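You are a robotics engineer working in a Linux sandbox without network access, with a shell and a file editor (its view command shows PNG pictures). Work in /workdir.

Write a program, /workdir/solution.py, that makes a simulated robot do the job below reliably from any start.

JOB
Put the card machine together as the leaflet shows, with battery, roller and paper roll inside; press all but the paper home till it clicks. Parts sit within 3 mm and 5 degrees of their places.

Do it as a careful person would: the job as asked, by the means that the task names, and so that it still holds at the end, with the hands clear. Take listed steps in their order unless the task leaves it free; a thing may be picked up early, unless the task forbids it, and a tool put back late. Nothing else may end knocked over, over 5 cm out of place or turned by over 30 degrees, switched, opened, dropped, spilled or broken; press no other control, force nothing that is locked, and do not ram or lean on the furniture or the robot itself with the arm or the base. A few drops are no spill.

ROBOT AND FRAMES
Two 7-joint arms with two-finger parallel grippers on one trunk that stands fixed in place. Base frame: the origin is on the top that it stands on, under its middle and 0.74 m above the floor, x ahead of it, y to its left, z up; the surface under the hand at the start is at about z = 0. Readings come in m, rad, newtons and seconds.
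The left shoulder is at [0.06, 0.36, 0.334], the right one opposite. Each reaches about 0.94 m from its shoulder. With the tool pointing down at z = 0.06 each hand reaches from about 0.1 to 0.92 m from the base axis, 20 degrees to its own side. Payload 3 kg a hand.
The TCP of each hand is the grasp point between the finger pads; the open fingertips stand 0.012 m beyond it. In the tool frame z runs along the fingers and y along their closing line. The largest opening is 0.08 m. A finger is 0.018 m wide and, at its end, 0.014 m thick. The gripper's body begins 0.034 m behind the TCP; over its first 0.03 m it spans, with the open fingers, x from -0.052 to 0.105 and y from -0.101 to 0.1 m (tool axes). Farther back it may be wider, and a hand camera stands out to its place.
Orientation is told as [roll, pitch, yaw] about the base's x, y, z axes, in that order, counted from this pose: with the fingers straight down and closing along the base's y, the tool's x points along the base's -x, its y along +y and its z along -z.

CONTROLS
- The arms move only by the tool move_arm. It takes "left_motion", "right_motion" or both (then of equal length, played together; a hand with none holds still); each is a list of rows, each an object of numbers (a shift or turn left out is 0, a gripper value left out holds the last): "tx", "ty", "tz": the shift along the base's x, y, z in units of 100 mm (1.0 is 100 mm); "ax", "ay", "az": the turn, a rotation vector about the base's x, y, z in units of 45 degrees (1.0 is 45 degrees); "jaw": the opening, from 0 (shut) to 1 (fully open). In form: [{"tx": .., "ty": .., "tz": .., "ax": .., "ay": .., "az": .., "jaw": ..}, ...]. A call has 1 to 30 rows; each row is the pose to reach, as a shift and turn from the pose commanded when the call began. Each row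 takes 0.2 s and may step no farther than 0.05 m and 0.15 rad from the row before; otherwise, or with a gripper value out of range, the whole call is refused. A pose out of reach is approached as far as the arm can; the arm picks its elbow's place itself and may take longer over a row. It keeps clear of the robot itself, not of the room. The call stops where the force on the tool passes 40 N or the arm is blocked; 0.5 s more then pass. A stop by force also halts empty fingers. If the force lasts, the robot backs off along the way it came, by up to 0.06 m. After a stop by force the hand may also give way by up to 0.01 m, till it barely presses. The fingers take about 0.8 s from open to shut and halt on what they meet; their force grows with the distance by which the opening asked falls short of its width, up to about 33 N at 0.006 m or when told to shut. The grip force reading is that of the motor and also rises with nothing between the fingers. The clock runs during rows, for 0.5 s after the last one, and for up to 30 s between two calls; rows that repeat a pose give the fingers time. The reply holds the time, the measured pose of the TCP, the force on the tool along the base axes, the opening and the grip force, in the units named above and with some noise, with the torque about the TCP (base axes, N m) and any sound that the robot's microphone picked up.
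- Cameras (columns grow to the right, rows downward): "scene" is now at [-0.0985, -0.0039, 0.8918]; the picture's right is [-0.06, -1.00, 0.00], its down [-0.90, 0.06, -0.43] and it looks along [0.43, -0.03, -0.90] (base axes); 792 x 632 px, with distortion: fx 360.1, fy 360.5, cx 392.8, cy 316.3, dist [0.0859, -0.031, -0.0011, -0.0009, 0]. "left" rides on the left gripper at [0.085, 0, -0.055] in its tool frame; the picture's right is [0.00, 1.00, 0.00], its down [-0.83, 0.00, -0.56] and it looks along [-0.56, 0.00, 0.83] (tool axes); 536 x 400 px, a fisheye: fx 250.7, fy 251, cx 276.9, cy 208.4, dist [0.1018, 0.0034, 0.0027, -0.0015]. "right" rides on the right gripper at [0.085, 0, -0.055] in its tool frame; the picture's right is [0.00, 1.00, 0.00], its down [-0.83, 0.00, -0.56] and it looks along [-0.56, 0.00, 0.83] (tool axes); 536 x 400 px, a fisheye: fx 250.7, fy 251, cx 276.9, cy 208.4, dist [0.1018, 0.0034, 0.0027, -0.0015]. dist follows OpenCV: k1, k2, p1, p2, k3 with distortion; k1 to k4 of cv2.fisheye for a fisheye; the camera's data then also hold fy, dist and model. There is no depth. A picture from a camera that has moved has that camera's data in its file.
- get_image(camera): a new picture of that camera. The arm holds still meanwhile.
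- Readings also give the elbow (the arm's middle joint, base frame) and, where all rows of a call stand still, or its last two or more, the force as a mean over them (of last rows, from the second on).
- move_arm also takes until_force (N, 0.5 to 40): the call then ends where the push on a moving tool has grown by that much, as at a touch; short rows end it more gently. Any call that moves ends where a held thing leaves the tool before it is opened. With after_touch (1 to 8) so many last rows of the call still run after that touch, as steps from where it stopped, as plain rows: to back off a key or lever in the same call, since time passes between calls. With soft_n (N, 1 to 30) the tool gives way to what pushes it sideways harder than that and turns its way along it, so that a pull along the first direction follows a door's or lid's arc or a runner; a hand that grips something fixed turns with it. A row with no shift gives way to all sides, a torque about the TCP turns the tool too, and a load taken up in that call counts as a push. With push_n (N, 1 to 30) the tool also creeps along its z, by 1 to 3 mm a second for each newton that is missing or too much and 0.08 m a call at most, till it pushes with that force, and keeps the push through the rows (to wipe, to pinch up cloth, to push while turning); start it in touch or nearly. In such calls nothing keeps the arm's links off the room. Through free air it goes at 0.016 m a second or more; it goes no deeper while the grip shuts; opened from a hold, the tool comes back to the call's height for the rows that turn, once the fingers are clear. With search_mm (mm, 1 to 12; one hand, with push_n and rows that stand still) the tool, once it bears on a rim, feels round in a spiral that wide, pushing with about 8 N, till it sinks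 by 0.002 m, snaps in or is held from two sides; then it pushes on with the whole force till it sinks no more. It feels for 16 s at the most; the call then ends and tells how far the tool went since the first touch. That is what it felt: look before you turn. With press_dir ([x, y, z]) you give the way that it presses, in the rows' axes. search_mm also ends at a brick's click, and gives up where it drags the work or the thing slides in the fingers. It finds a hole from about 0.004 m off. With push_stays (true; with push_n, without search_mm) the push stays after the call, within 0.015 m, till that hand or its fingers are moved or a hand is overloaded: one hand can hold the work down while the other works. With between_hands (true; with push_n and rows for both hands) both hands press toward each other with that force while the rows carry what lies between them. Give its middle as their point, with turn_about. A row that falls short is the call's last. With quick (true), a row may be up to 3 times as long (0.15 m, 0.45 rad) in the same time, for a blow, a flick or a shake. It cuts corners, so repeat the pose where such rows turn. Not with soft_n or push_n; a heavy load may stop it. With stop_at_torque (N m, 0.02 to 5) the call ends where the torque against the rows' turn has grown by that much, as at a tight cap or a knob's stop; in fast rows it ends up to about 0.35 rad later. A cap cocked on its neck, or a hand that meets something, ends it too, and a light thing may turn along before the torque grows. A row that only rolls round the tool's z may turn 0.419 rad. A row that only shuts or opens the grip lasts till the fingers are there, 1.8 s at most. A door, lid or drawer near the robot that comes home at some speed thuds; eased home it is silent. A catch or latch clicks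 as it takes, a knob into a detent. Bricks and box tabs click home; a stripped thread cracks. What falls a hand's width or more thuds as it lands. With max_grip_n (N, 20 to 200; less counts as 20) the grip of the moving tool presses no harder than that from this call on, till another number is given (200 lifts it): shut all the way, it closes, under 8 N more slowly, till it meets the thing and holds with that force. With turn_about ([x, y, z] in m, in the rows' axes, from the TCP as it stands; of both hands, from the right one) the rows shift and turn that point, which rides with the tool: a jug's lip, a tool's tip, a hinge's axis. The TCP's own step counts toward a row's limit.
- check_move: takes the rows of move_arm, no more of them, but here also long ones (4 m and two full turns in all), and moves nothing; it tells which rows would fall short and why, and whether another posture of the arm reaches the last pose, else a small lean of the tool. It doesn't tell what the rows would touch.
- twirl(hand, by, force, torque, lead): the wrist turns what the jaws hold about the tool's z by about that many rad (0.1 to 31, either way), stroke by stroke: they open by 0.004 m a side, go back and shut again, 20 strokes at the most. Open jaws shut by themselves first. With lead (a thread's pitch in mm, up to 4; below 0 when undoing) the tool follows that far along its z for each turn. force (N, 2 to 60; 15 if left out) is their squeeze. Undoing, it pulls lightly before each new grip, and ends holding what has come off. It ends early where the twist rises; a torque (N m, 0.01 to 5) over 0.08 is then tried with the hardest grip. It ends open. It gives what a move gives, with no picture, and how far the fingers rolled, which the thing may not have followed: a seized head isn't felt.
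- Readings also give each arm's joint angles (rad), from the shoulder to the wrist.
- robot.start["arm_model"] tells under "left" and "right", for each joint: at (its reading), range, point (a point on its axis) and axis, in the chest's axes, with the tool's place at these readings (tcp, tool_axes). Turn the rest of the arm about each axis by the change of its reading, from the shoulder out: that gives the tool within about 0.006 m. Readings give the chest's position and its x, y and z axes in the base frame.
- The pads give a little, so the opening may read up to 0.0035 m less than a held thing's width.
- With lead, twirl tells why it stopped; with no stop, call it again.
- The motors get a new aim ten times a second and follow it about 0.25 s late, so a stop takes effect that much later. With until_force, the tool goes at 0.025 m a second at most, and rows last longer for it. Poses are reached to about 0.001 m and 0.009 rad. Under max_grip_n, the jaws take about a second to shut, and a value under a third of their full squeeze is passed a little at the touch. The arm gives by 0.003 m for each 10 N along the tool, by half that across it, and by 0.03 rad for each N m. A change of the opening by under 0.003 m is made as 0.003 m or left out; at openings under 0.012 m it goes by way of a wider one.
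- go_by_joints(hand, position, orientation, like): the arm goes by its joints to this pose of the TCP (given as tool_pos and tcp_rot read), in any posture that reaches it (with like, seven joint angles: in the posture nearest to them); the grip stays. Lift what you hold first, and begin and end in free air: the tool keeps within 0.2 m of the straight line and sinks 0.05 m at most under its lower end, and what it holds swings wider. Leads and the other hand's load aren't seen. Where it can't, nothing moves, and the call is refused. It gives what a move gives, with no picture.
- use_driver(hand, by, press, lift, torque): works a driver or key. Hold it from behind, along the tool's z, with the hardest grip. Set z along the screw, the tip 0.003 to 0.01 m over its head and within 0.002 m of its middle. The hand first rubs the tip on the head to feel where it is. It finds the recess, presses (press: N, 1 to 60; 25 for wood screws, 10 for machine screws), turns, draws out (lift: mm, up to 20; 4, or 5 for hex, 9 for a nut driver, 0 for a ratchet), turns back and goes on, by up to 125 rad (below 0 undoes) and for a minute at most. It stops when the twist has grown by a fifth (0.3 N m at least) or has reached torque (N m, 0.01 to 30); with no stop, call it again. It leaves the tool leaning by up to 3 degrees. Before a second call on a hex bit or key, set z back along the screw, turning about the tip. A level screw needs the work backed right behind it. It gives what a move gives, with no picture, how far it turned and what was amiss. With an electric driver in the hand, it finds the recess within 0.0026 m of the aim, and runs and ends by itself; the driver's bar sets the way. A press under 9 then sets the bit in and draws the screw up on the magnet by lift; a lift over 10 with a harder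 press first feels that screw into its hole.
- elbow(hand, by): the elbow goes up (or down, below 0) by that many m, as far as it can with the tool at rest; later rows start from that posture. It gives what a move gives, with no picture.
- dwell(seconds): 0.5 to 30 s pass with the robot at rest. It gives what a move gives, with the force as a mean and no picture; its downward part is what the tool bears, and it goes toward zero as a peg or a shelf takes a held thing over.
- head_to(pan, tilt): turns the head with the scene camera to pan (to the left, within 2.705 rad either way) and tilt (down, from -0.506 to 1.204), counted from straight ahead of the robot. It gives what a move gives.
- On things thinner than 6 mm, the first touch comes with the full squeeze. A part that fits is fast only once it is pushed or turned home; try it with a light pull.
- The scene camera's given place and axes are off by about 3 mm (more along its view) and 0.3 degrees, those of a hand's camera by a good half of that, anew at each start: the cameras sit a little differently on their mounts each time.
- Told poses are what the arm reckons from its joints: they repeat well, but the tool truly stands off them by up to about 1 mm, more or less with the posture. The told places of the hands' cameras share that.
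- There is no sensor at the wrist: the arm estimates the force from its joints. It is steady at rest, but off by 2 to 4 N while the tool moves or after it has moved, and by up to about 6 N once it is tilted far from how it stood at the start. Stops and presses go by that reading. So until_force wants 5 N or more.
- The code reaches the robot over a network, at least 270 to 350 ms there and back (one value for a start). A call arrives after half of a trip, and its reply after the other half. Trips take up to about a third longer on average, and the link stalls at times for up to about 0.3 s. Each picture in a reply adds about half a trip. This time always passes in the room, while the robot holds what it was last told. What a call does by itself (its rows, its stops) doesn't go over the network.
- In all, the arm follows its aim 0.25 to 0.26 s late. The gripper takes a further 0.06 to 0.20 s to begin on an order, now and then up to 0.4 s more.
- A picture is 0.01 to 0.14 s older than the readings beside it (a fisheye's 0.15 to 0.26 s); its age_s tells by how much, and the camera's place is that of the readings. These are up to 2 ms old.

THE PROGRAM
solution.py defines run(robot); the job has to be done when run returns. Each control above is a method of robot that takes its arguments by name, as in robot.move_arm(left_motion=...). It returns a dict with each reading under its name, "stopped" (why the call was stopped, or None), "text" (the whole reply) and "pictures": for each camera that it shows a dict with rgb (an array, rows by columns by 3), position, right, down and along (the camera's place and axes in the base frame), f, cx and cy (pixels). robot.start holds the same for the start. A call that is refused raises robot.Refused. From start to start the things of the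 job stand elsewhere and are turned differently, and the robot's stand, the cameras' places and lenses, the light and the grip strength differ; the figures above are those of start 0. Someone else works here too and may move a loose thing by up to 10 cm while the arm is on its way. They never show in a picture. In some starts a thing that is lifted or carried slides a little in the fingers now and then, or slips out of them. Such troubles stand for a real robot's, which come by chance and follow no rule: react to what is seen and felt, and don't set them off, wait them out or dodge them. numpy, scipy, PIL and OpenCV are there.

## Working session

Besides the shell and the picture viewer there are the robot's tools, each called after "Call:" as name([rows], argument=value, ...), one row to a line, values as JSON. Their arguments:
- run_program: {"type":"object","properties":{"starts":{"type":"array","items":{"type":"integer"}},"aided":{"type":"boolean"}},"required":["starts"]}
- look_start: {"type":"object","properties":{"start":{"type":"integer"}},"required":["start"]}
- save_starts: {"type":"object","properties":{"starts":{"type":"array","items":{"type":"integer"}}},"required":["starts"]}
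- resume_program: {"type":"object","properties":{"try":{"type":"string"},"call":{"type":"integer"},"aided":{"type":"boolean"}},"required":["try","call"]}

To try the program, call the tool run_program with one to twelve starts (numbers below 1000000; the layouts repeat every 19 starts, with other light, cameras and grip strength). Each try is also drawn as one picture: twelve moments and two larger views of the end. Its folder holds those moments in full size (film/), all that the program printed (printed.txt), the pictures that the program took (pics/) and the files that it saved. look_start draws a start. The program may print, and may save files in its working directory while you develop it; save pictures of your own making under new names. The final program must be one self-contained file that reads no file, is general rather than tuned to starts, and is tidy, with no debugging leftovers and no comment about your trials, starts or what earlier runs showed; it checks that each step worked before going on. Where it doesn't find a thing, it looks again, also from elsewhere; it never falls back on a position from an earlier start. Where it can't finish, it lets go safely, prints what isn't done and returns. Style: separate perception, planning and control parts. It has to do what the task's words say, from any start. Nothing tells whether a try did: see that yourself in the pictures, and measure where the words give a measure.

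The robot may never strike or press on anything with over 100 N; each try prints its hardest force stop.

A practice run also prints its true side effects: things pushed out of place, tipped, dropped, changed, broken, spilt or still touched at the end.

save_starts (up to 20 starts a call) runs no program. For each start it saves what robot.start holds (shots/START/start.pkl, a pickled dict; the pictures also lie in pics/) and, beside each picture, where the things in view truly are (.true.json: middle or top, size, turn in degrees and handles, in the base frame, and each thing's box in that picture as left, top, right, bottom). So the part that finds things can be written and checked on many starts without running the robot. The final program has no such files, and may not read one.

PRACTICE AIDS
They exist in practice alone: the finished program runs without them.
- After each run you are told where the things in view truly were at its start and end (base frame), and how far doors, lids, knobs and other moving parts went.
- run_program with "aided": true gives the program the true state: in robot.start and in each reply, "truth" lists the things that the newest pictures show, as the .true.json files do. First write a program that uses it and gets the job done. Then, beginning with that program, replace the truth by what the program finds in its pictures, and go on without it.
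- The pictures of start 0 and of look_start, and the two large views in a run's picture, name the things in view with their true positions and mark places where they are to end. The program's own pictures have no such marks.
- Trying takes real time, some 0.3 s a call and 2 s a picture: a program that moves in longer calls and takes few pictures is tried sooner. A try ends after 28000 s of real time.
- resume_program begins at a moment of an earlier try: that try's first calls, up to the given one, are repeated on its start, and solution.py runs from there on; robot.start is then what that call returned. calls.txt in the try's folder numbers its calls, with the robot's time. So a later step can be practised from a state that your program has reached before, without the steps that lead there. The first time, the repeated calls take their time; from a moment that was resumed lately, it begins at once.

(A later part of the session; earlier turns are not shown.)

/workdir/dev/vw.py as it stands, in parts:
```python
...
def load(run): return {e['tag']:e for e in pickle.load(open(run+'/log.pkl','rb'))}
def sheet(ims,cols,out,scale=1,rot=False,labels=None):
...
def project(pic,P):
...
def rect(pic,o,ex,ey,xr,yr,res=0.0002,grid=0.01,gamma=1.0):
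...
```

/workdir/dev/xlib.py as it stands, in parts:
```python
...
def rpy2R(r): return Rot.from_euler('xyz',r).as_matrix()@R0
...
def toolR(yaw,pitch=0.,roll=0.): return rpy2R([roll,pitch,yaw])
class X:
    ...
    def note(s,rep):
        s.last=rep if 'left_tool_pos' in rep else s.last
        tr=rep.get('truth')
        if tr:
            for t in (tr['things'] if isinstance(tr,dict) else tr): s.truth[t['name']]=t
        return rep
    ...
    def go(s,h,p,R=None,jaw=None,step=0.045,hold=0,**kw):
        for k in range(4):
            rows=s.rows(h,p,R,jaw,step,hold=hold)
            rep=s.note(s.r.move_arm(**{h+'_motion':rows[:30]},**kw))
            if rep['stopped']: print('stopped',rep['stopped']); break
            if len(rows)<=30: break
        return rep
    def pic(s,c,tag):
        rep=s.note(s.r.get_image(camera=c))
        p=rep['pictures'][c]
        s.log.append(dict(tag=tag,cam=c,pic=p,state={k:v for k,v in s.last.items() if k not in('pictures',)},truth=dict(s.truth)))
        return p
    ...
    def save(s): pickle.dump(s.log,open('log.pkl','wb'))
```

View /workdir/v/a.png

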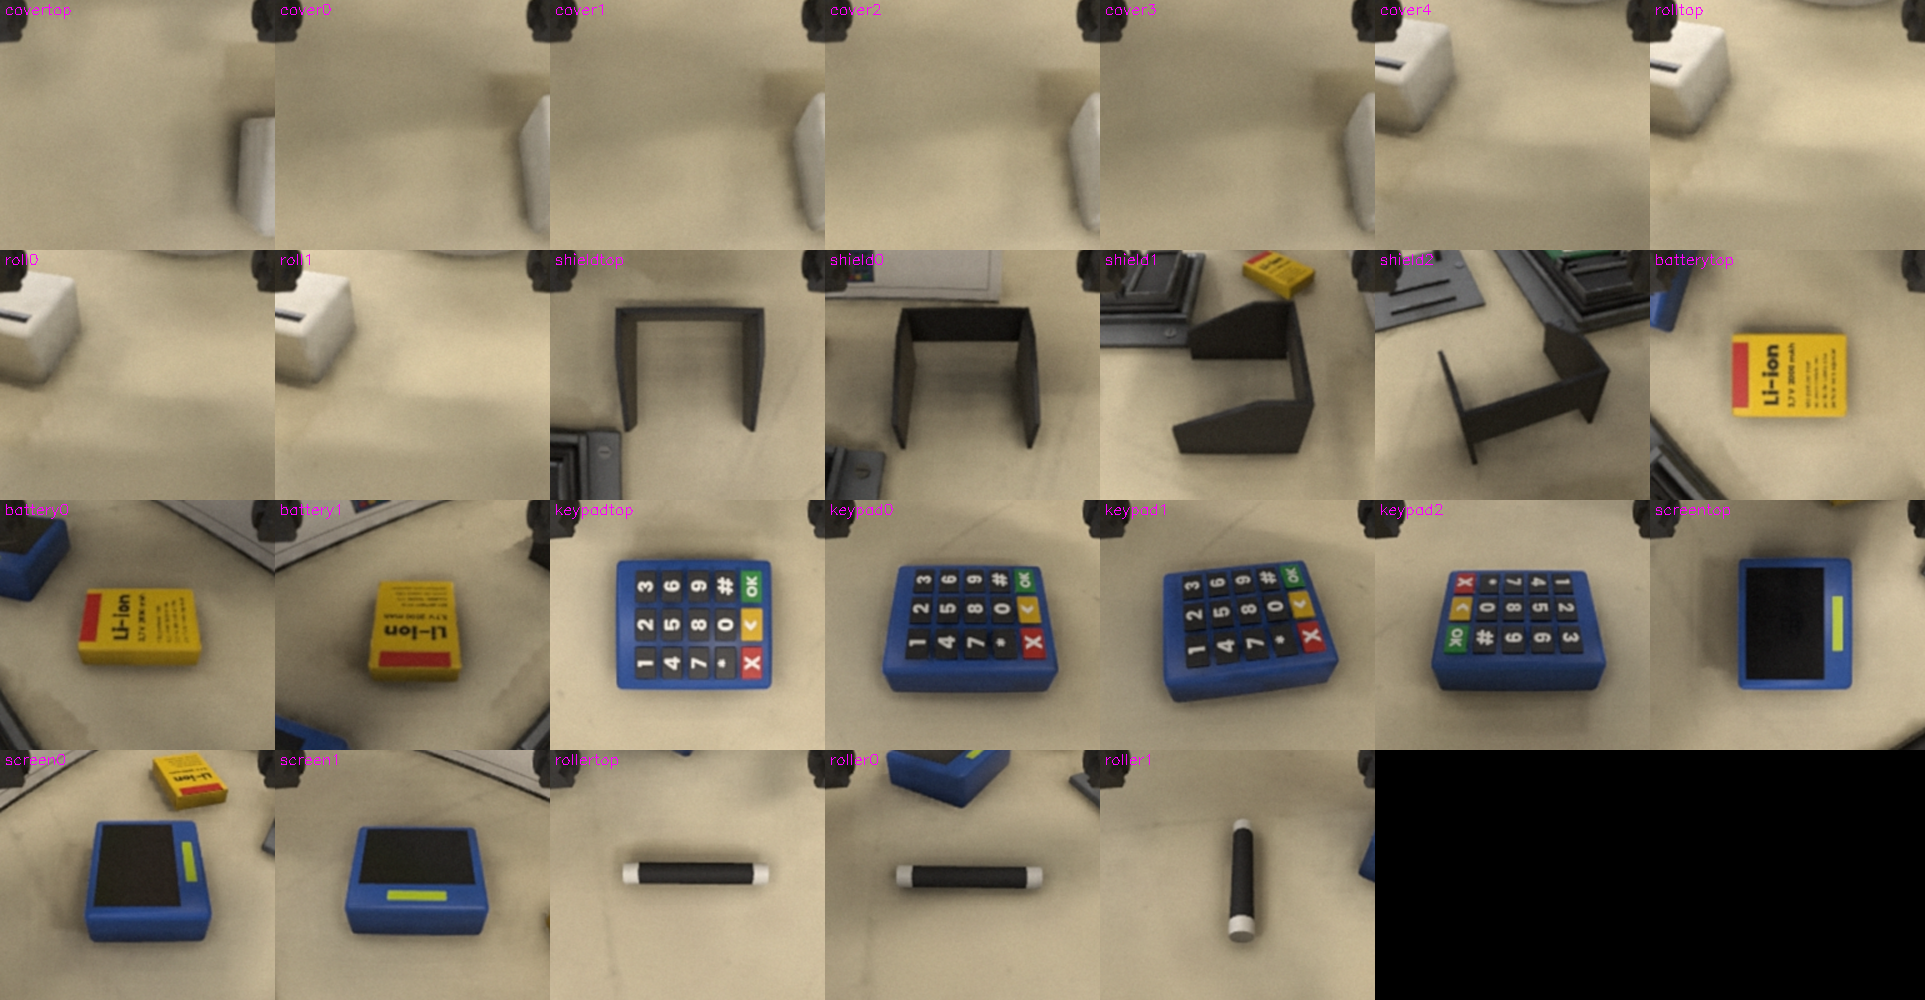

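View /workdir/v/b.png

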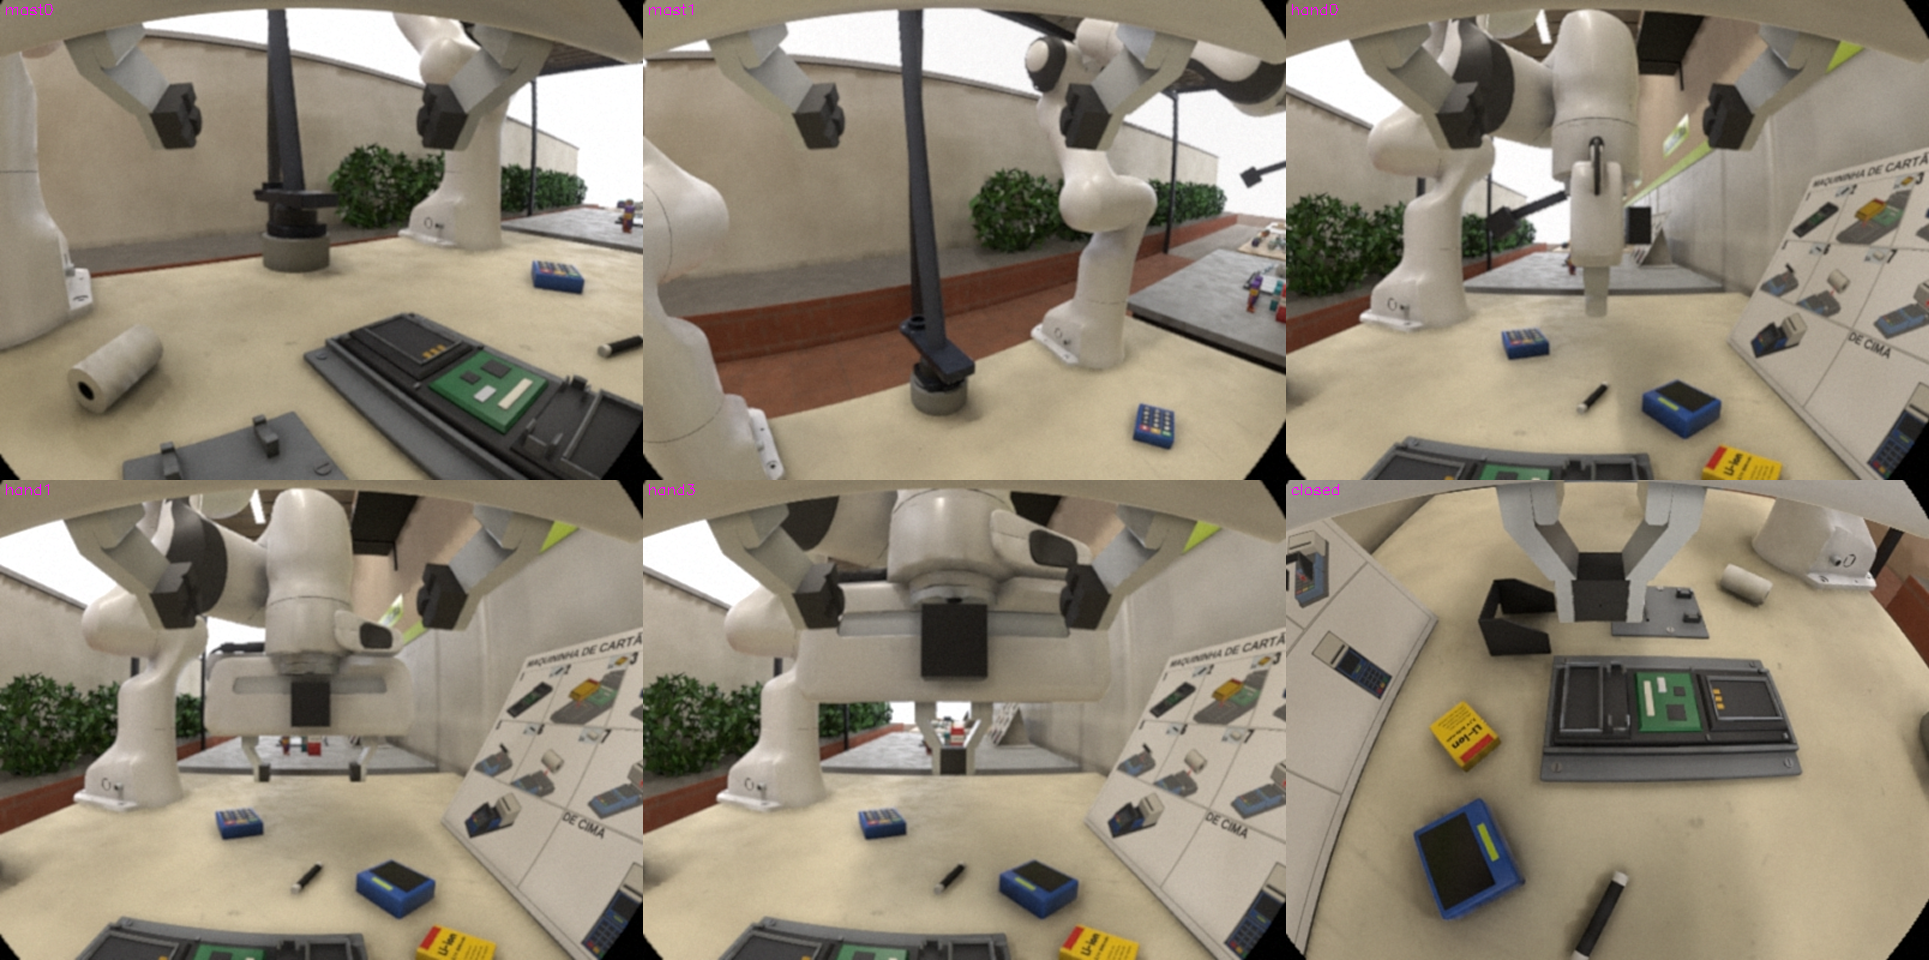

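```bash
cd /workdir; python3 -c "
import sys; sys.path.insert(0,'dev')
from vw import *
from scipy.optimize import least_squares
from scipy.spatial.transform import Rotation as Rot
from xlib import rpy2R
L=load('runs/003_start0'); L2=load('runs/002_start0')
V=[L[f'cal{i}'] for i in range(7)]+[L2[k] for k in ['bodytop1','bodytop2','bodyobl1','bodyobl2','bodyside1']]
def adj(e,m):
    p=dict(e['pic']); R=rpy2R(e['state']['right_tcp_rot'])
    dR=Rot.from_rotvec(R@m[3:6]).as_matrix()
    p['position']=p['position']+R@m[:3]
    for k in('right','down','along'): p[k]=dR@p[k]
    return p
for e in V:
    R=rpy2R(e['state']['right_tcp_rot']); p=e['pic']
    print(e['tag'],(R.T@(p['position']-e['state']['right_tool_pos'])*1000).round(2),(R.T@p['along']).round(4),(R.T@p['right']).round(4))
xs,ys=np.meshgrid(np.arange(-.012,.027,.0004),np.arange(-.022,.022,.0004))
G=[cv2.GaussianBlur(e['pic']['rgb'].astype(np.float32),(0,0),0.8) for e in V]
from scipy.ndimage import map_coordinates
G=[(g[...,1]-g[...,0]) for g in G]
def res(q):
    m=q[:6]*1e-3; out=[]
    for e,g in zip(V,G):
        P=np.stack([xs+.321,ys-.05,np.full_like(xs,q[6]*1e-3)],-1)
        uv=project(adj(e,m),P); a=map_coordinates(g,[uv[...,1],uv[...,0]],order=1)
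        out.append((a-a.mean())/a.std())
    out=np.array(out); return np.r_[(out-out.mean(0)).ravel(),q[:6]*0.3]
r=least_squares(res,np.r_[np.zeros(6),21.],diff_step=None,x_scale=1,jac=lambda q:np.stack([(res(q+d*.1)-res(q-d*.1))/.2 for d in np.eye(7)],1))
print(r.x.round(2),r.cost, (res(np.r_[np.zeros(6),21.])**2).sum()/2)
np.save('dev/m0r.npy',r.x[:6]*1e-3)
m=r.x[:6]*1e-3
sheet([rect(adj(e,m),[.321,-.05,r.x[6]*1e-3],[1,0,0],[0,1,0],(-.02,.035),(-.03,.03),0.0002) for e in V],6,'v/a.png')
"
```

```text
cal0 [ 85.98   0.52 -55.04] [-0.5625 -0.0009  0.8269] [-1.3e-03  1.0e+00  3.0e-04]
cal1 [ 86.09   0.52 -54.73] [-0.5629 -0.0018  0.8266] [-2.8e-03  1.0e+00  3.0e-04]
cal2 [ 85.83   0.68 -54.83] [-0.5628 -0.0019  0.8266] [-0.0034  1.      0.    ]
cal3 [ 85.68   0.38 -54.49] [-0.5627 -0.002   0.8266] [-3.200e-03  9.999e-01  3.000e-04]
cal4 [ 8.57e+01  3.00e-02 -5.49e+01] [-5.621e-01 -4.000e-04  8.270e-01] [-0.0028  1.     -0.0014]
cal5 [ 85.7    0.71 -54.8 ] [-0.5614 -0.0021  0.8275] [-4.2e-03  1.0e+00 -3.0e-04]
cal6 [ 85.8    0.61 -55.3 ] [-0.5626 -0.0013  0.8267] [-3.7e-03  1.0e+00 -9.0e-04]
bodytop1 [ 86.01   0.5  -54.84] [-5.627e-01 -1.000e-04  8.267e-01] [-1.4e-03  1.0e+00 -9.0e-04]
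bodytop2 [ 8.598e+01  8.000e-02 -5.461e+01] [-5.635e-01  5.000e-04  8.261e-01] [-0.0015  1.     -0.0016]
bodyobl1 [ 85.73   0.43 -54.96] [-0.563  -0.0021  0.8264] [-2.7e-03  1.0e+00  7.0e-04]
bodyobl2 [ 86.21   0.55 -54.33] [-0.5643 -0.0024  0.8256] [-0.0018  1.      0.0016]
bodyside1 [ 8.578e+01  3.000e-02 -5.448e+01] [-0.5623 -0.0011  0.827 ] [-9.e-04  1.e+00  7.e-04]
[-1.68 -1.44 -1.92 -3.14 11.08 -3.65 21.6 ] 3068.4724916522464 8329.830027092523
```

View /workdir/v/a.png

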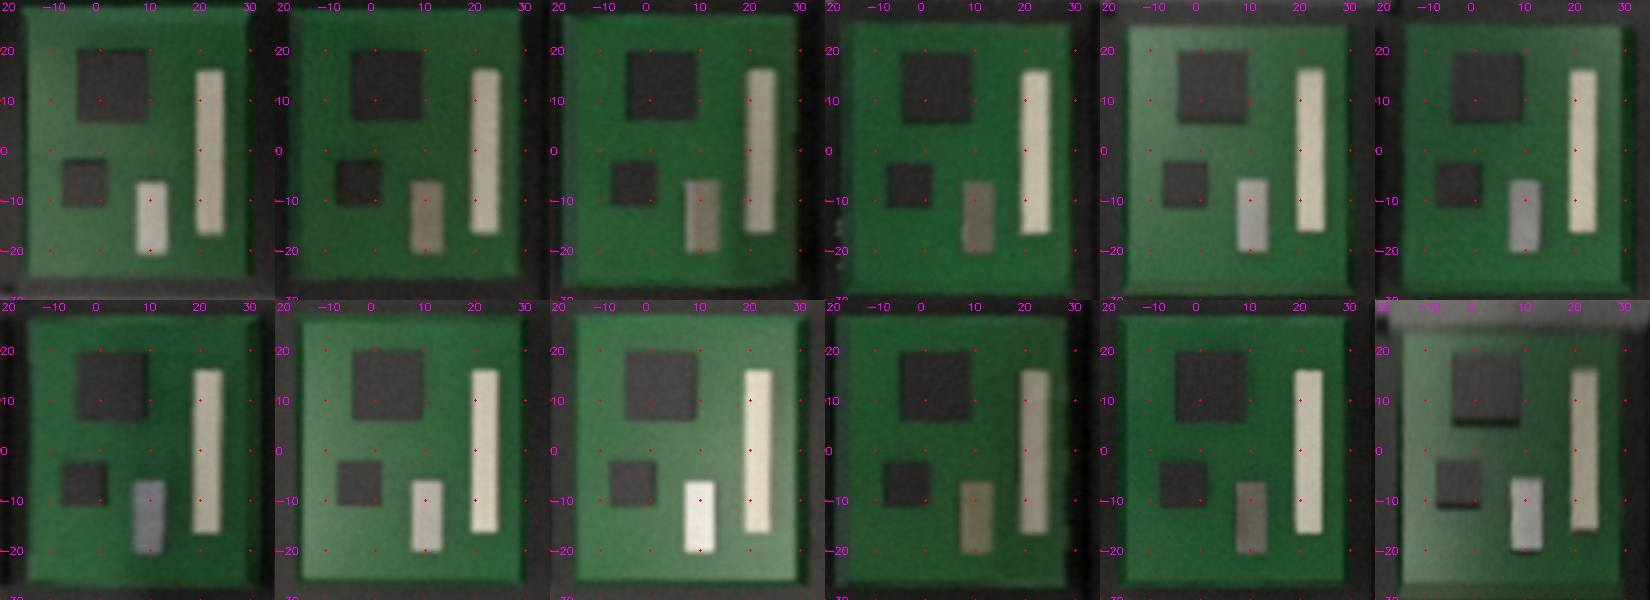

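```bash
cd /workdir; cat >> dev/vw.py <<'EOF'
from scipy.spatial.transform import Rotation as Rot
from xlib import rpy2R
def adj(e,m):
    p=dict(e['pic']); R=rpy2R(e['state'][e['cam']+'_tcp_rot'])
    dR=Rot.from_rotvec(R@m[3:6]).as_matrix()
    p['position']=p['position']+R@m[:3]
    for k in('right','down','along'): p[k]=dR@p[k]
    return p
EOF
python3 -c "
import sys; sys.path.insert(0,'dev')
from vw import *
ims=[]
for s in range(8):
    st=pickle.load(open(f'shots/{s}/start.pkl','rb'))
    for h in('left','right'):
        p=st['pictures'][h]; R=rpy2R(st[h+'_tcp_rot'])
        print(s,h,(R.T@(p['position']-st[h+'_tool_pos'])*1000).round(1),(R.T@p['along']).round(4),(R.T@p['right']).round(4),p['f'],p['fy'],p['cx'],p['cy'],p['dist'])
        ims.append(p['rgb'][255:345,130:210])
sheet(ims,16,'v/b.png',1.4)
L=load('runs/003_start0'); m=np.load('dev/m0r.npy')
o=np.array([.321,-.05,0])
I=[rect(adj(L['cal9'],m),o+[0,y,0],[1,0,0],[0,0,1],(.0,.11),(0,.036),0.00012,grid=0.005,gamma=.55) for y in(-.034,-.026)]
I+=[rect(adj(L['cal10'],m),o+[0,y,0],[1,0,0],[0,0,1],(-.11,0),(0,.036),0.00012,grid=0.005,gamma=.55) for y in(-.034,-.0205)]
I+=[rect(adj(L[k],m),o+[0,0,.027],[0,-1,0],[1,0,0],(-.055,.055),(.025,.098),0.00012,grid=0.005,gamma=.55) for k in('cal7','cal8')]
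cv2.imwrite('v/a.png',np.vstack([np.hstack([a[:,:915] for a in I[i:i+2]]) for i in(0,2,4)])[...,::-1])
"
```

```text
0 left [ 83.7   0.6 -54.4] [-0.5621 -0.0018  0.8271] [-2.1e-03  1.0e+00  8.0e-04] 250.7 251.0 276.9 208.4 [ 0.1018  0.0034  0.0027 -0.0015]
0 right [ 85.8   0.4 -54.9] [-0.5622 -0.002   0.8271] [-2.6e-03  1.0e+00  7.0e-04] 250.7 251.0 276.9 208.4 [ 0.1018  0.0034  0.0027 -0.0015]
1 left [ 83.7   0.2 -54.5] [-5.640e-01  1.000e-04  8.257e-01] [-2.e-04  1.e+00 -4.e-04] 250.7 251.0 276.9 208.4 [ 0.1018  0.0034  0.0027 -0.0015]
1 right [ 85.6   0.4 -54.9] [-5.641e-01 -3.000e-04  8.258e-01] [7.e-04 1.e+00 9.e-04] 250.7 251.0 276.9 208.4 [ 0.1018  0.0034  0.0027 -0.0015]
2 left [ 83.6   0.4 -54.6] [-5.618e-01  2.000e-04  8.273e-01] [7.e-04 1.e+00 3.e-04] 250.7 251.0 276.9 208.4 [ 0.1018  0.0034  0.0027 -0.0015]
2 right [ 85.8   0.3 -54.9] [-5.619e-01  1.000e-04  8.272e-01] [5.e-04 1.e+00 3.e-04] 250.7 251.0 276.9 208.4 [ 0.1018  0.0034  0.0027 -0.0015]
3 left [ 83.6   0.7 -54.7] [-0.5628  0.002   0.8266] [-2.0e-04  1.0e+00 -2.6e-03] 250.7 251.0 276.9 208.4 [ 0.1018  0.0034  0.0027 -0.0015]
3 right [ 86.    0.3 -54.8] [-0.5625  0.0015  0.8268] [-1.0e-04  1.0e+00 -1.8e-03] 250.7 251.0 276.9 208.4 [ 0.1018  0.0034  0.0027 -0.0015]
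4 left [ 83.7   0.3 -54.6] [-0.5632  0.0011  0.8263] [-0.0013  1.     -0.0022] 250.7 251.0 276.9 208.4 [ 0.1018  0.0034  0.0027 -0.0015]
4 right [ 86.    0.3 -54.9] [-5.632e-01  6.000e-04  8.263e-01] [-0.002   1.     -0.0022] 250.7 251.0 276.9 208.4 [ 0.1018  0.0034  0.0027 -0.0015]
5 left [ 83.8   0.3 -54.5] [-0.5615  0.0021  0.8275] [ 9.0e-04  1.0e+00 -1.9e-03] 250.7 251.0 276.9 208.4 [ 0.1018  0.0034  0.0027 -0.0015]
5 right [ 85.9   0.1 -54.8] [-0.5616  0.0016  0.8274] [ 2.0e-04  1.0e+00 -1.8e-03] 250.7 251.0 276.9 208.4 [ 0.1018  0.0034  0.0027 -0.0015]
6 left [ 83.6   0.3 -54.6] [-5.627e-01  1.000e-04  8.267e-01] [ 0.e+00  1.e+00 -2.e-04] 250.7 251.0 276.9 208.4 [ 0.1018  0.0034  0.0027 -0.0015]
6 right [ 86.    0.3 -54.8] [-5.634e-01 -7.000e-04  8.262e-01] [-1.e-03  1.e+00  2.e-04] 250.7 251.0 276.9 208.4 [ 0.1018  0.0034  0.0027 -0.0015]
7 left [ 83.8   0.4 -54.4] [-0.5621  0.0009  0.8271] [1.6e-03 1.0e+00 1.0e-04] 250.7 251.0 276.9 208.4 [ 0.1018  0.0034  0.0027 -0.0015]
7 right [ 85.8   0.2 -54.8] [-0.5622  0.0012  0.8269] [ 2.e-03  1.e+00 -1.e-04] 250.7 251.0 276.9 208.4 [ 0.1018  0.0034  0.0027 -0.0015]
```

View /workdir/v/a.png

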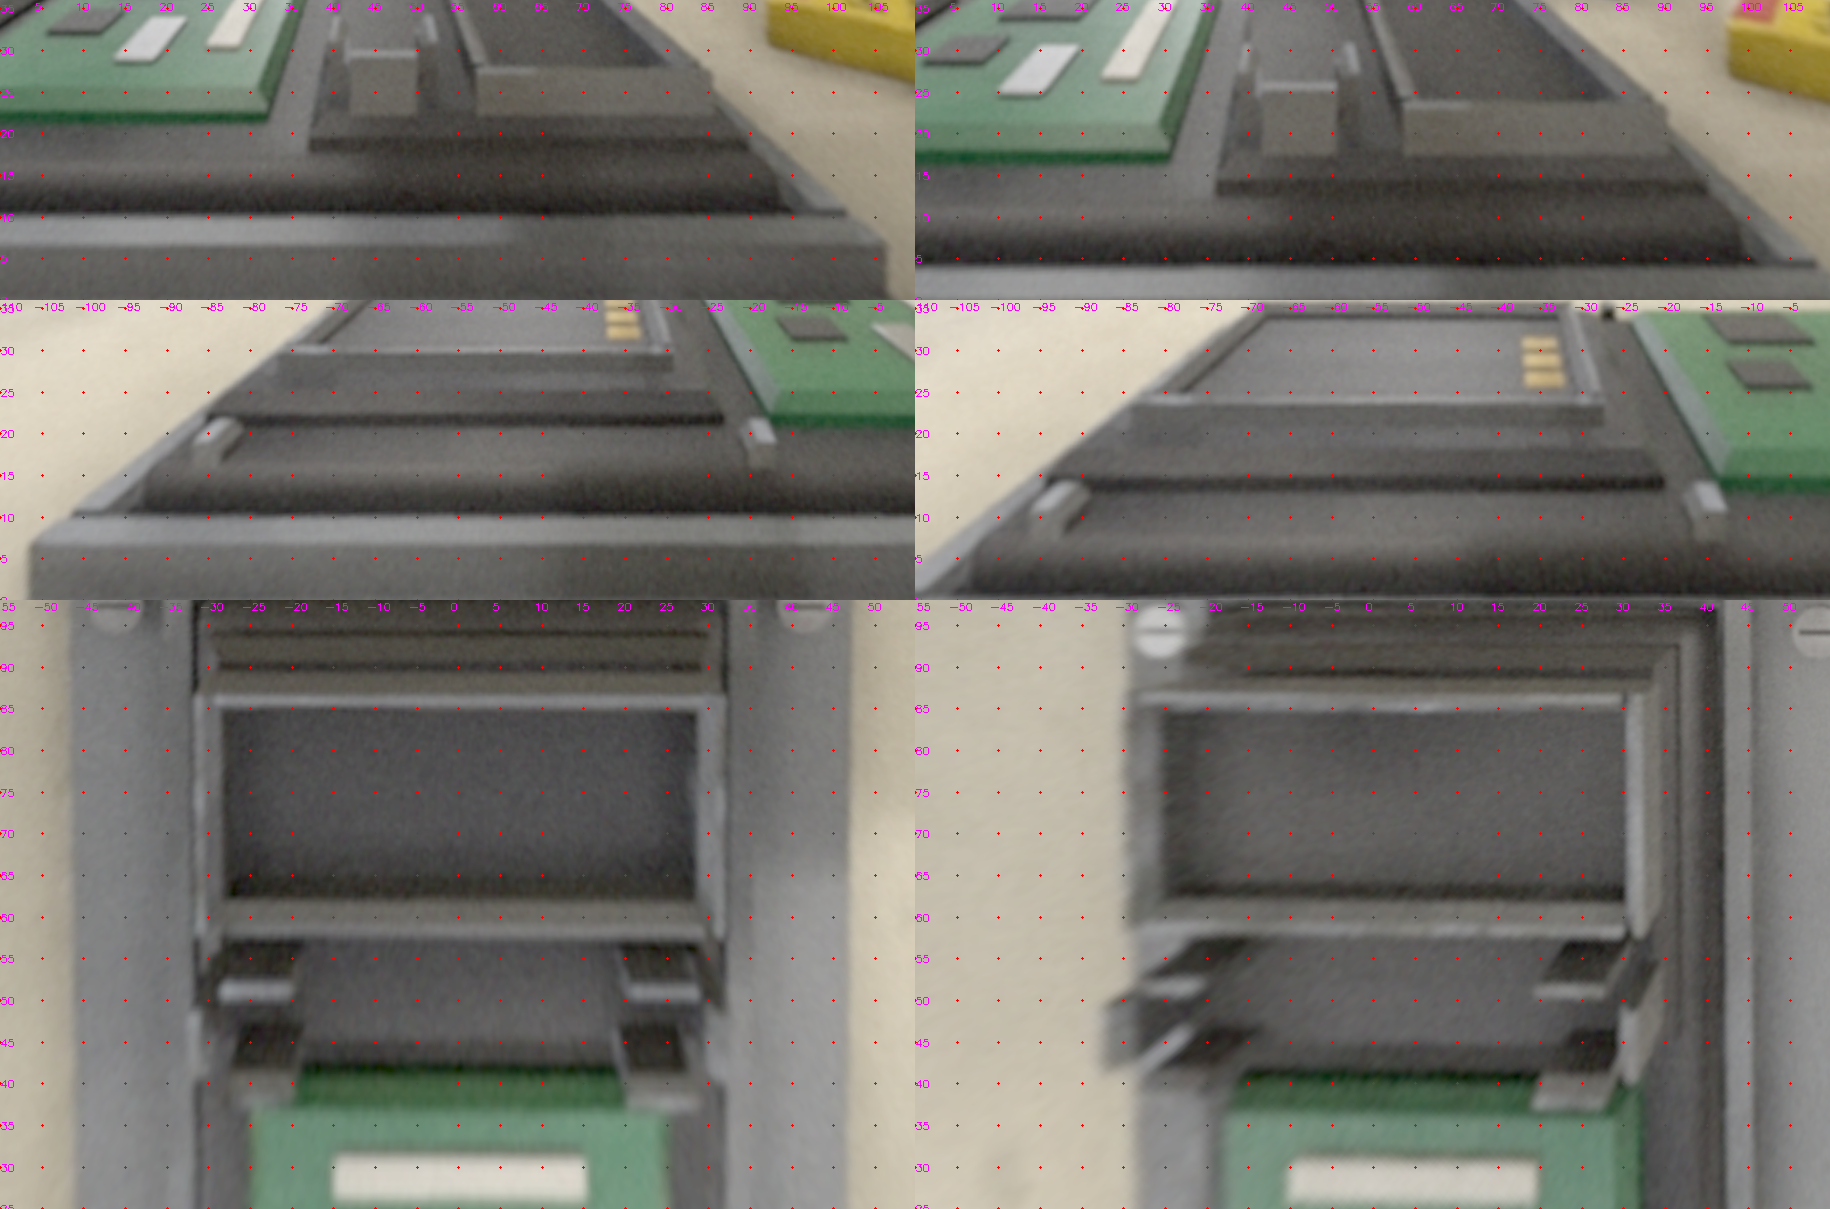

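View /workdir/v/b.png

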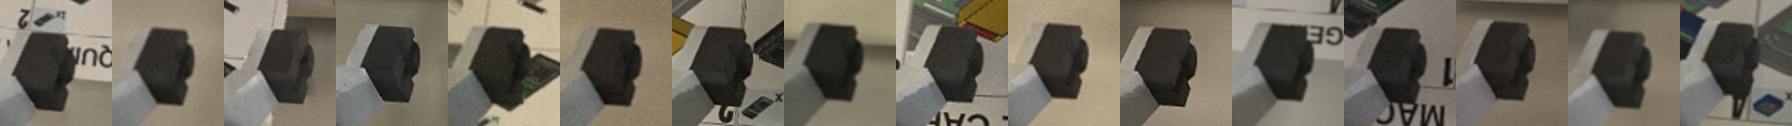

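```bash
cd /workdir; cat dev/xlib.py > solution.py; cat >> solution.py <<'EOF'
STD=('stopped','text','t','truth','pictures','chest position','chest axes','head pan, tilt')
def brief(tag,rep,h):
    print(tag,rep[h+'_tool_pos'],rep[h+'_tcp_rot'],'F',rep[h+'_contact_force'],'gap',rep[h+'_finger_gap'],rep[h+'_finger_force'],rep['stopped'],{k:v for k,v in rep.items() if k not in STD and not k.startswith(('left_','right_')) and 'allow' not in k})
N=dict(battery='card machine battery',keypad='card machine keypad',screen='card machine screen',roller='printer roller',paper='thermal paper roll',cover='printer cover',shield='privacy shield')
def run(robot):
    x=X(robot); r=np.radians
    park=dict(left=[0.42,0.40,0.3],right=[0.42,-0.40,0.3])
    x.go('left',park['left'],toolR(0)); x.go('right',park['right'],toolR(0))
    def tr(n): t=x.truth[N[n]]; print('   truth',n,t['centre'],t['yaw'],t['tilt'],t['foot_top_z'])
    def fine(h,p,R):
        x.go(h,p,R,hold=1); return x.go(h,p,R,hold=1)
    def job(n,h,dyaw,zg,sx,sz,w,off=0,push=28,zstop=0.006):
        x.pic('scene',n+'s'); t=x.truth[N[n]]; c=t['centre']; yw=r(t['yaw']+90+dyaw); yw=(yw+np.pi)%(2*np.pi)-np.pi
        ex=np.array([np.cos(r(t['yaw']+90)),np.sin(r(t['yaw']+90))]); g=np.array(c[:2])+off*ex
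        x.go(h,[*g,0.13],toolR(yw),jaw=1)
        fine(h,[*g,0.085],toolR(yw)); x.pic(h,n+'_hover'); tr(n)
        brief('down',fine(h,[*g,zg],toolR(yw)),h); x.pic(h,n+'_around')
        brief('grip',x.note(robot.move_arm(**{h+'_motion':[dict(jaw=0)]*2})),h); x.pic(h,n+'_grip'); tr(n)
        x.go(h,[*g,0.12],toolR(yw)); x.pic(h,n+'_lift'); tr(n)
        R=toolR(r(dyaw)); p=np.array([0.321+sx+off,-0.05,sz+zg])
        x.go(h,[*p[:2],0.12],R)
        brief('over',fine(h,p+[0,0,0.04 if n=='cover' else 0.025],R),h); x.pic(h,n+'_over'); tr(n)
        brief('near',x.go(h,p+[0,0,zstop],R,step=0.005,hold=1),h); x.pic(h,n+'_near'); tr(n)
        if push:
            for f in (6,12,20,push):
                rep=x.note(robot.move_arm(**{h+'_motion':[{}]*6},push_n=f)); brief(f'push{f}',rep,h); x.pic(h,n+f'_push{f}'); tr(n)
                if 'click' in rep['text']: print(rep['text'][-400:]); break
        brief('open',x.note(robot.move_arm(**{h+'_motion':[dict(jaw=min(1,(w+0.008)/0.08))]*2})),h)
        x.go(h,[*p[:2],0.1],R); x.pic(h,n+'_done'); tr(n)
        if n=='roller':
            x.go(h,[*p[:2],0.05],R,jaw=0,hold=3)
            for f in (6,12,20,28):
                rep=x.note(robot.move_arm(**{h+'_motion':[{}]*6},push_n=f)); brief(f'push{f}',rep,h); x.pic(h,n+f'_push{f}'); tr(n)
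                if 'click' in rep['text']: break
            x.go(h,[*p[:2],0.1],R); x.go(h,[*p[:2],0.1],R,jaw=1); x.pic(h,n+'_done2'); tr(n)
        x.go(h,[*p[:2],0.2],R); x.go(h,park[h],toolR(0))
    job('battery','left',180,0.0165,-0.056,0.020,0.036)
    job('keypad','right',0,0.019,-0.056,0.016,0.06)
    job('screen','right',0,0.019,0.007,0.016,0.06)
    job('roller','left',0,0.017,0.045,0.020,0.058,push=0,zstop=0.003)
    job('paper','left',0,0.021,0.072,0.020,0.057,push=0,zstop=0.001)
    job('cover','left',180,0.034,0.063,0.016,0.071)
    job('shield','right',0,0.034,-0.052,0.016,0.067,off=0.005)
    x.save()
EOF
```

```text
(no output)
```

Call:
run_program(starts=[0], aided=true)

```text
start 0: the program ran to its end; ended at 298 s after 215 calls; force stops 0; side effects: none; picture: runs/004_start0/film.png
truly, at the start (base frame, m): thermal paper roll middle [0.2, -0.23, 0.015], turned 141.0 degrees; card machine battery middle [0.486, -0.025, 0.006], turned 48.0 degrees; card machine keypad middle [0.274, 0.236, 0.011], turned 24.0 degrees; card machine screen middle [0.463, 0.067, 0.01], turned -58.0 degrees; printer roller middle [0.379, 0.098, 0.004], turned -117.0 degrees; printer cover middle [0.303, -0.388, 0.02], turned 79.0 degrees; privacy shield middle [0.456, -0.149, 0.022], turned -89.0 degrees; leaflet middle [0.654, 0.031, 0.133], turned -93.0 degrees; card machine body middle [0.321, -0.05, 0.017], turned -90.0 degrees
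truly, at the end (base frame, m): thermal paper roll middle [0.395, -0.049, 0.035], turned -90.0 degrees; card machine keypad middle [0.265, -0.05, 0.027], turned -90.0 degrees; card machine screen middle [0.328, -0.05, 0.026], turned -89.0 degrees; printer roller middle [0.367, -0.05, 0.025], turned -90.0 degrees; printer cover middle [0.303, -0.388, 0.02], turned 79.0 degrees; privacy shield middle [0.269, -0.05, 0.038], turned -90.0 degrees
 [0.003, 0.006, 3.142] F [0.2, 1.1, -0.8] gap 0.0 24.5 None {}
   truth cover [0.303, -0.388, 0.02] 79.0 0 [0.0, 0.04]
near [0.3836, -0.0503, 0.0614] [0.002, 0.002, 3.14] F [-4.5, 1.9, 17.1] gap 0.0 24.0 None {}
   truth cover [0.303, -0.388, 0.02] 79.0 0 [0.0, 0.04]
push6 [0.3837, -0.0503, 0.0615] [0.002, -0.002, 3.14] F [-2.0, -1.4, 6.2] gap 0.0 24.6 None {}
   truth cover [0.303, -0.388, 0.02] 79.0 0 [0.0, 0.04]
push12 [0.3837, -0.0503, 0.0614] [0.002, 0.0, 3.14] F [-3.8, 0.9, 14.4] gap 0.0 24.6 None {}
   truth cover [0.303, -0.388, 0.02] 79.0 0 [0.0, 0.04]
push20 [0.3837, -0.0503, 0.0614] [0.002, 0.004, 3.14] F [-5.1, 2.7, 19.7] gap 0.0 24.4 None {}
   truth cover [0.303, -0.388, 0.02] 79.0 0 [0.0, 0.04]
push28 [0.3837, -0.0504, 0.0613] [0.002, 0.005, 3.14] F [-6.7, 5.0, 27.9] gap 0.0 24.6 None {}
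   truth cover [0.303, -0.388, 0.02] 79.0 0 [0.0, 0.04]
open [0.3838, -0.0502, 0.0614] [0.0, 0.007, 3.14] F [-0.8, 0.3, -1.3] gap 0.079 0.0 None {}
   truth cover [0.303, -0.388, 0.02] 79.0 0 [0.0, 0.04]
   truth shield [0.456, -0.149, 0.022] -89.0 0 [0.0, 0.044]
down [0.4607, -0.1482, 0.0341] [0.002, 0.0, 0.018] F [1.4, 1.7, 1.5] gap 0.08 0.0 None {}
grip [0.4608, -0.1482, 0.0341] [0.0, -0.007, 0.017] F [1.4, 1.3, 0.2] gap 0.0673 33.4 None {}
   truth shield [0.456, -0.148, 0.022] -89.0 0 [0.0, 0.044]
   truth shield [0.456, -0.149, 0.108] -89.0 1 [0.086, 0.13]
over [0.2742, -0.0496, 0.075] [-0.005, 0.002, -0.002] F [0.4, 0.2, 1.2] gap 0.0673 33.0 None {}
   truth shield [0.269, -0.05, 0.063] -90.0 1 [0.04, 0.085]
near [0.2744, -0.0501, 0.0562] [0.004, -0.007, 0.005] F [0.3, 1.2, 0.6] gap 0.0673 33.3 None {}
   truth shield [0.27, -0.05, 0.044] -90.0 0 [0.022, 0.066]
push6 [0.2747, -0.05, 0.0514] [0.004, -0.007, 0.005] F [-0.3, -0.3, 11.3] gap 0.0673 33.1 None {}
   truth shield [0.27, -0.05, 0.039] -90.0 0 [0.017, 0.061]
push12 [0.2741, -0.0503, 0.0503] [0.0, -0.009, 0.007] F [0.0, -1.3, 12.1] gap 0.0673 32.7 None {'heard': 'snap'}
   truth shield [0.269, -0.05, 0.038] -90.0 0 [0.016, 0.06]
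push20 [0.2742, -0.0502, 0.0503] [0.001, -0.007, 0.007] F [-1.2, -3.5, 22.2] gap 0.0673 33.0 None {}
   truth shield [0.269, -0.05, 0.038] -90.0 0 [0.016, 0.06]
push28 [0.2742, -0.0502, 0.0502] [0.001, -0.009, 0.007] F [-1.7, -4.4, 27.6] gap 0.0673 33.0 None {}
   truth shield [0.27, -0.05, 0.038] -90.0 0 [0.016, 0.06]
open [0.274, -0.0505, 0.05] [0.002, -0.009, 0.005] F [1.5, -0.3, 1.2] gap 0.0754 0.0 None {}
   truth shield [0.269, -0.05, 0.038] -90.0 0 [0.016, 0.06]
```

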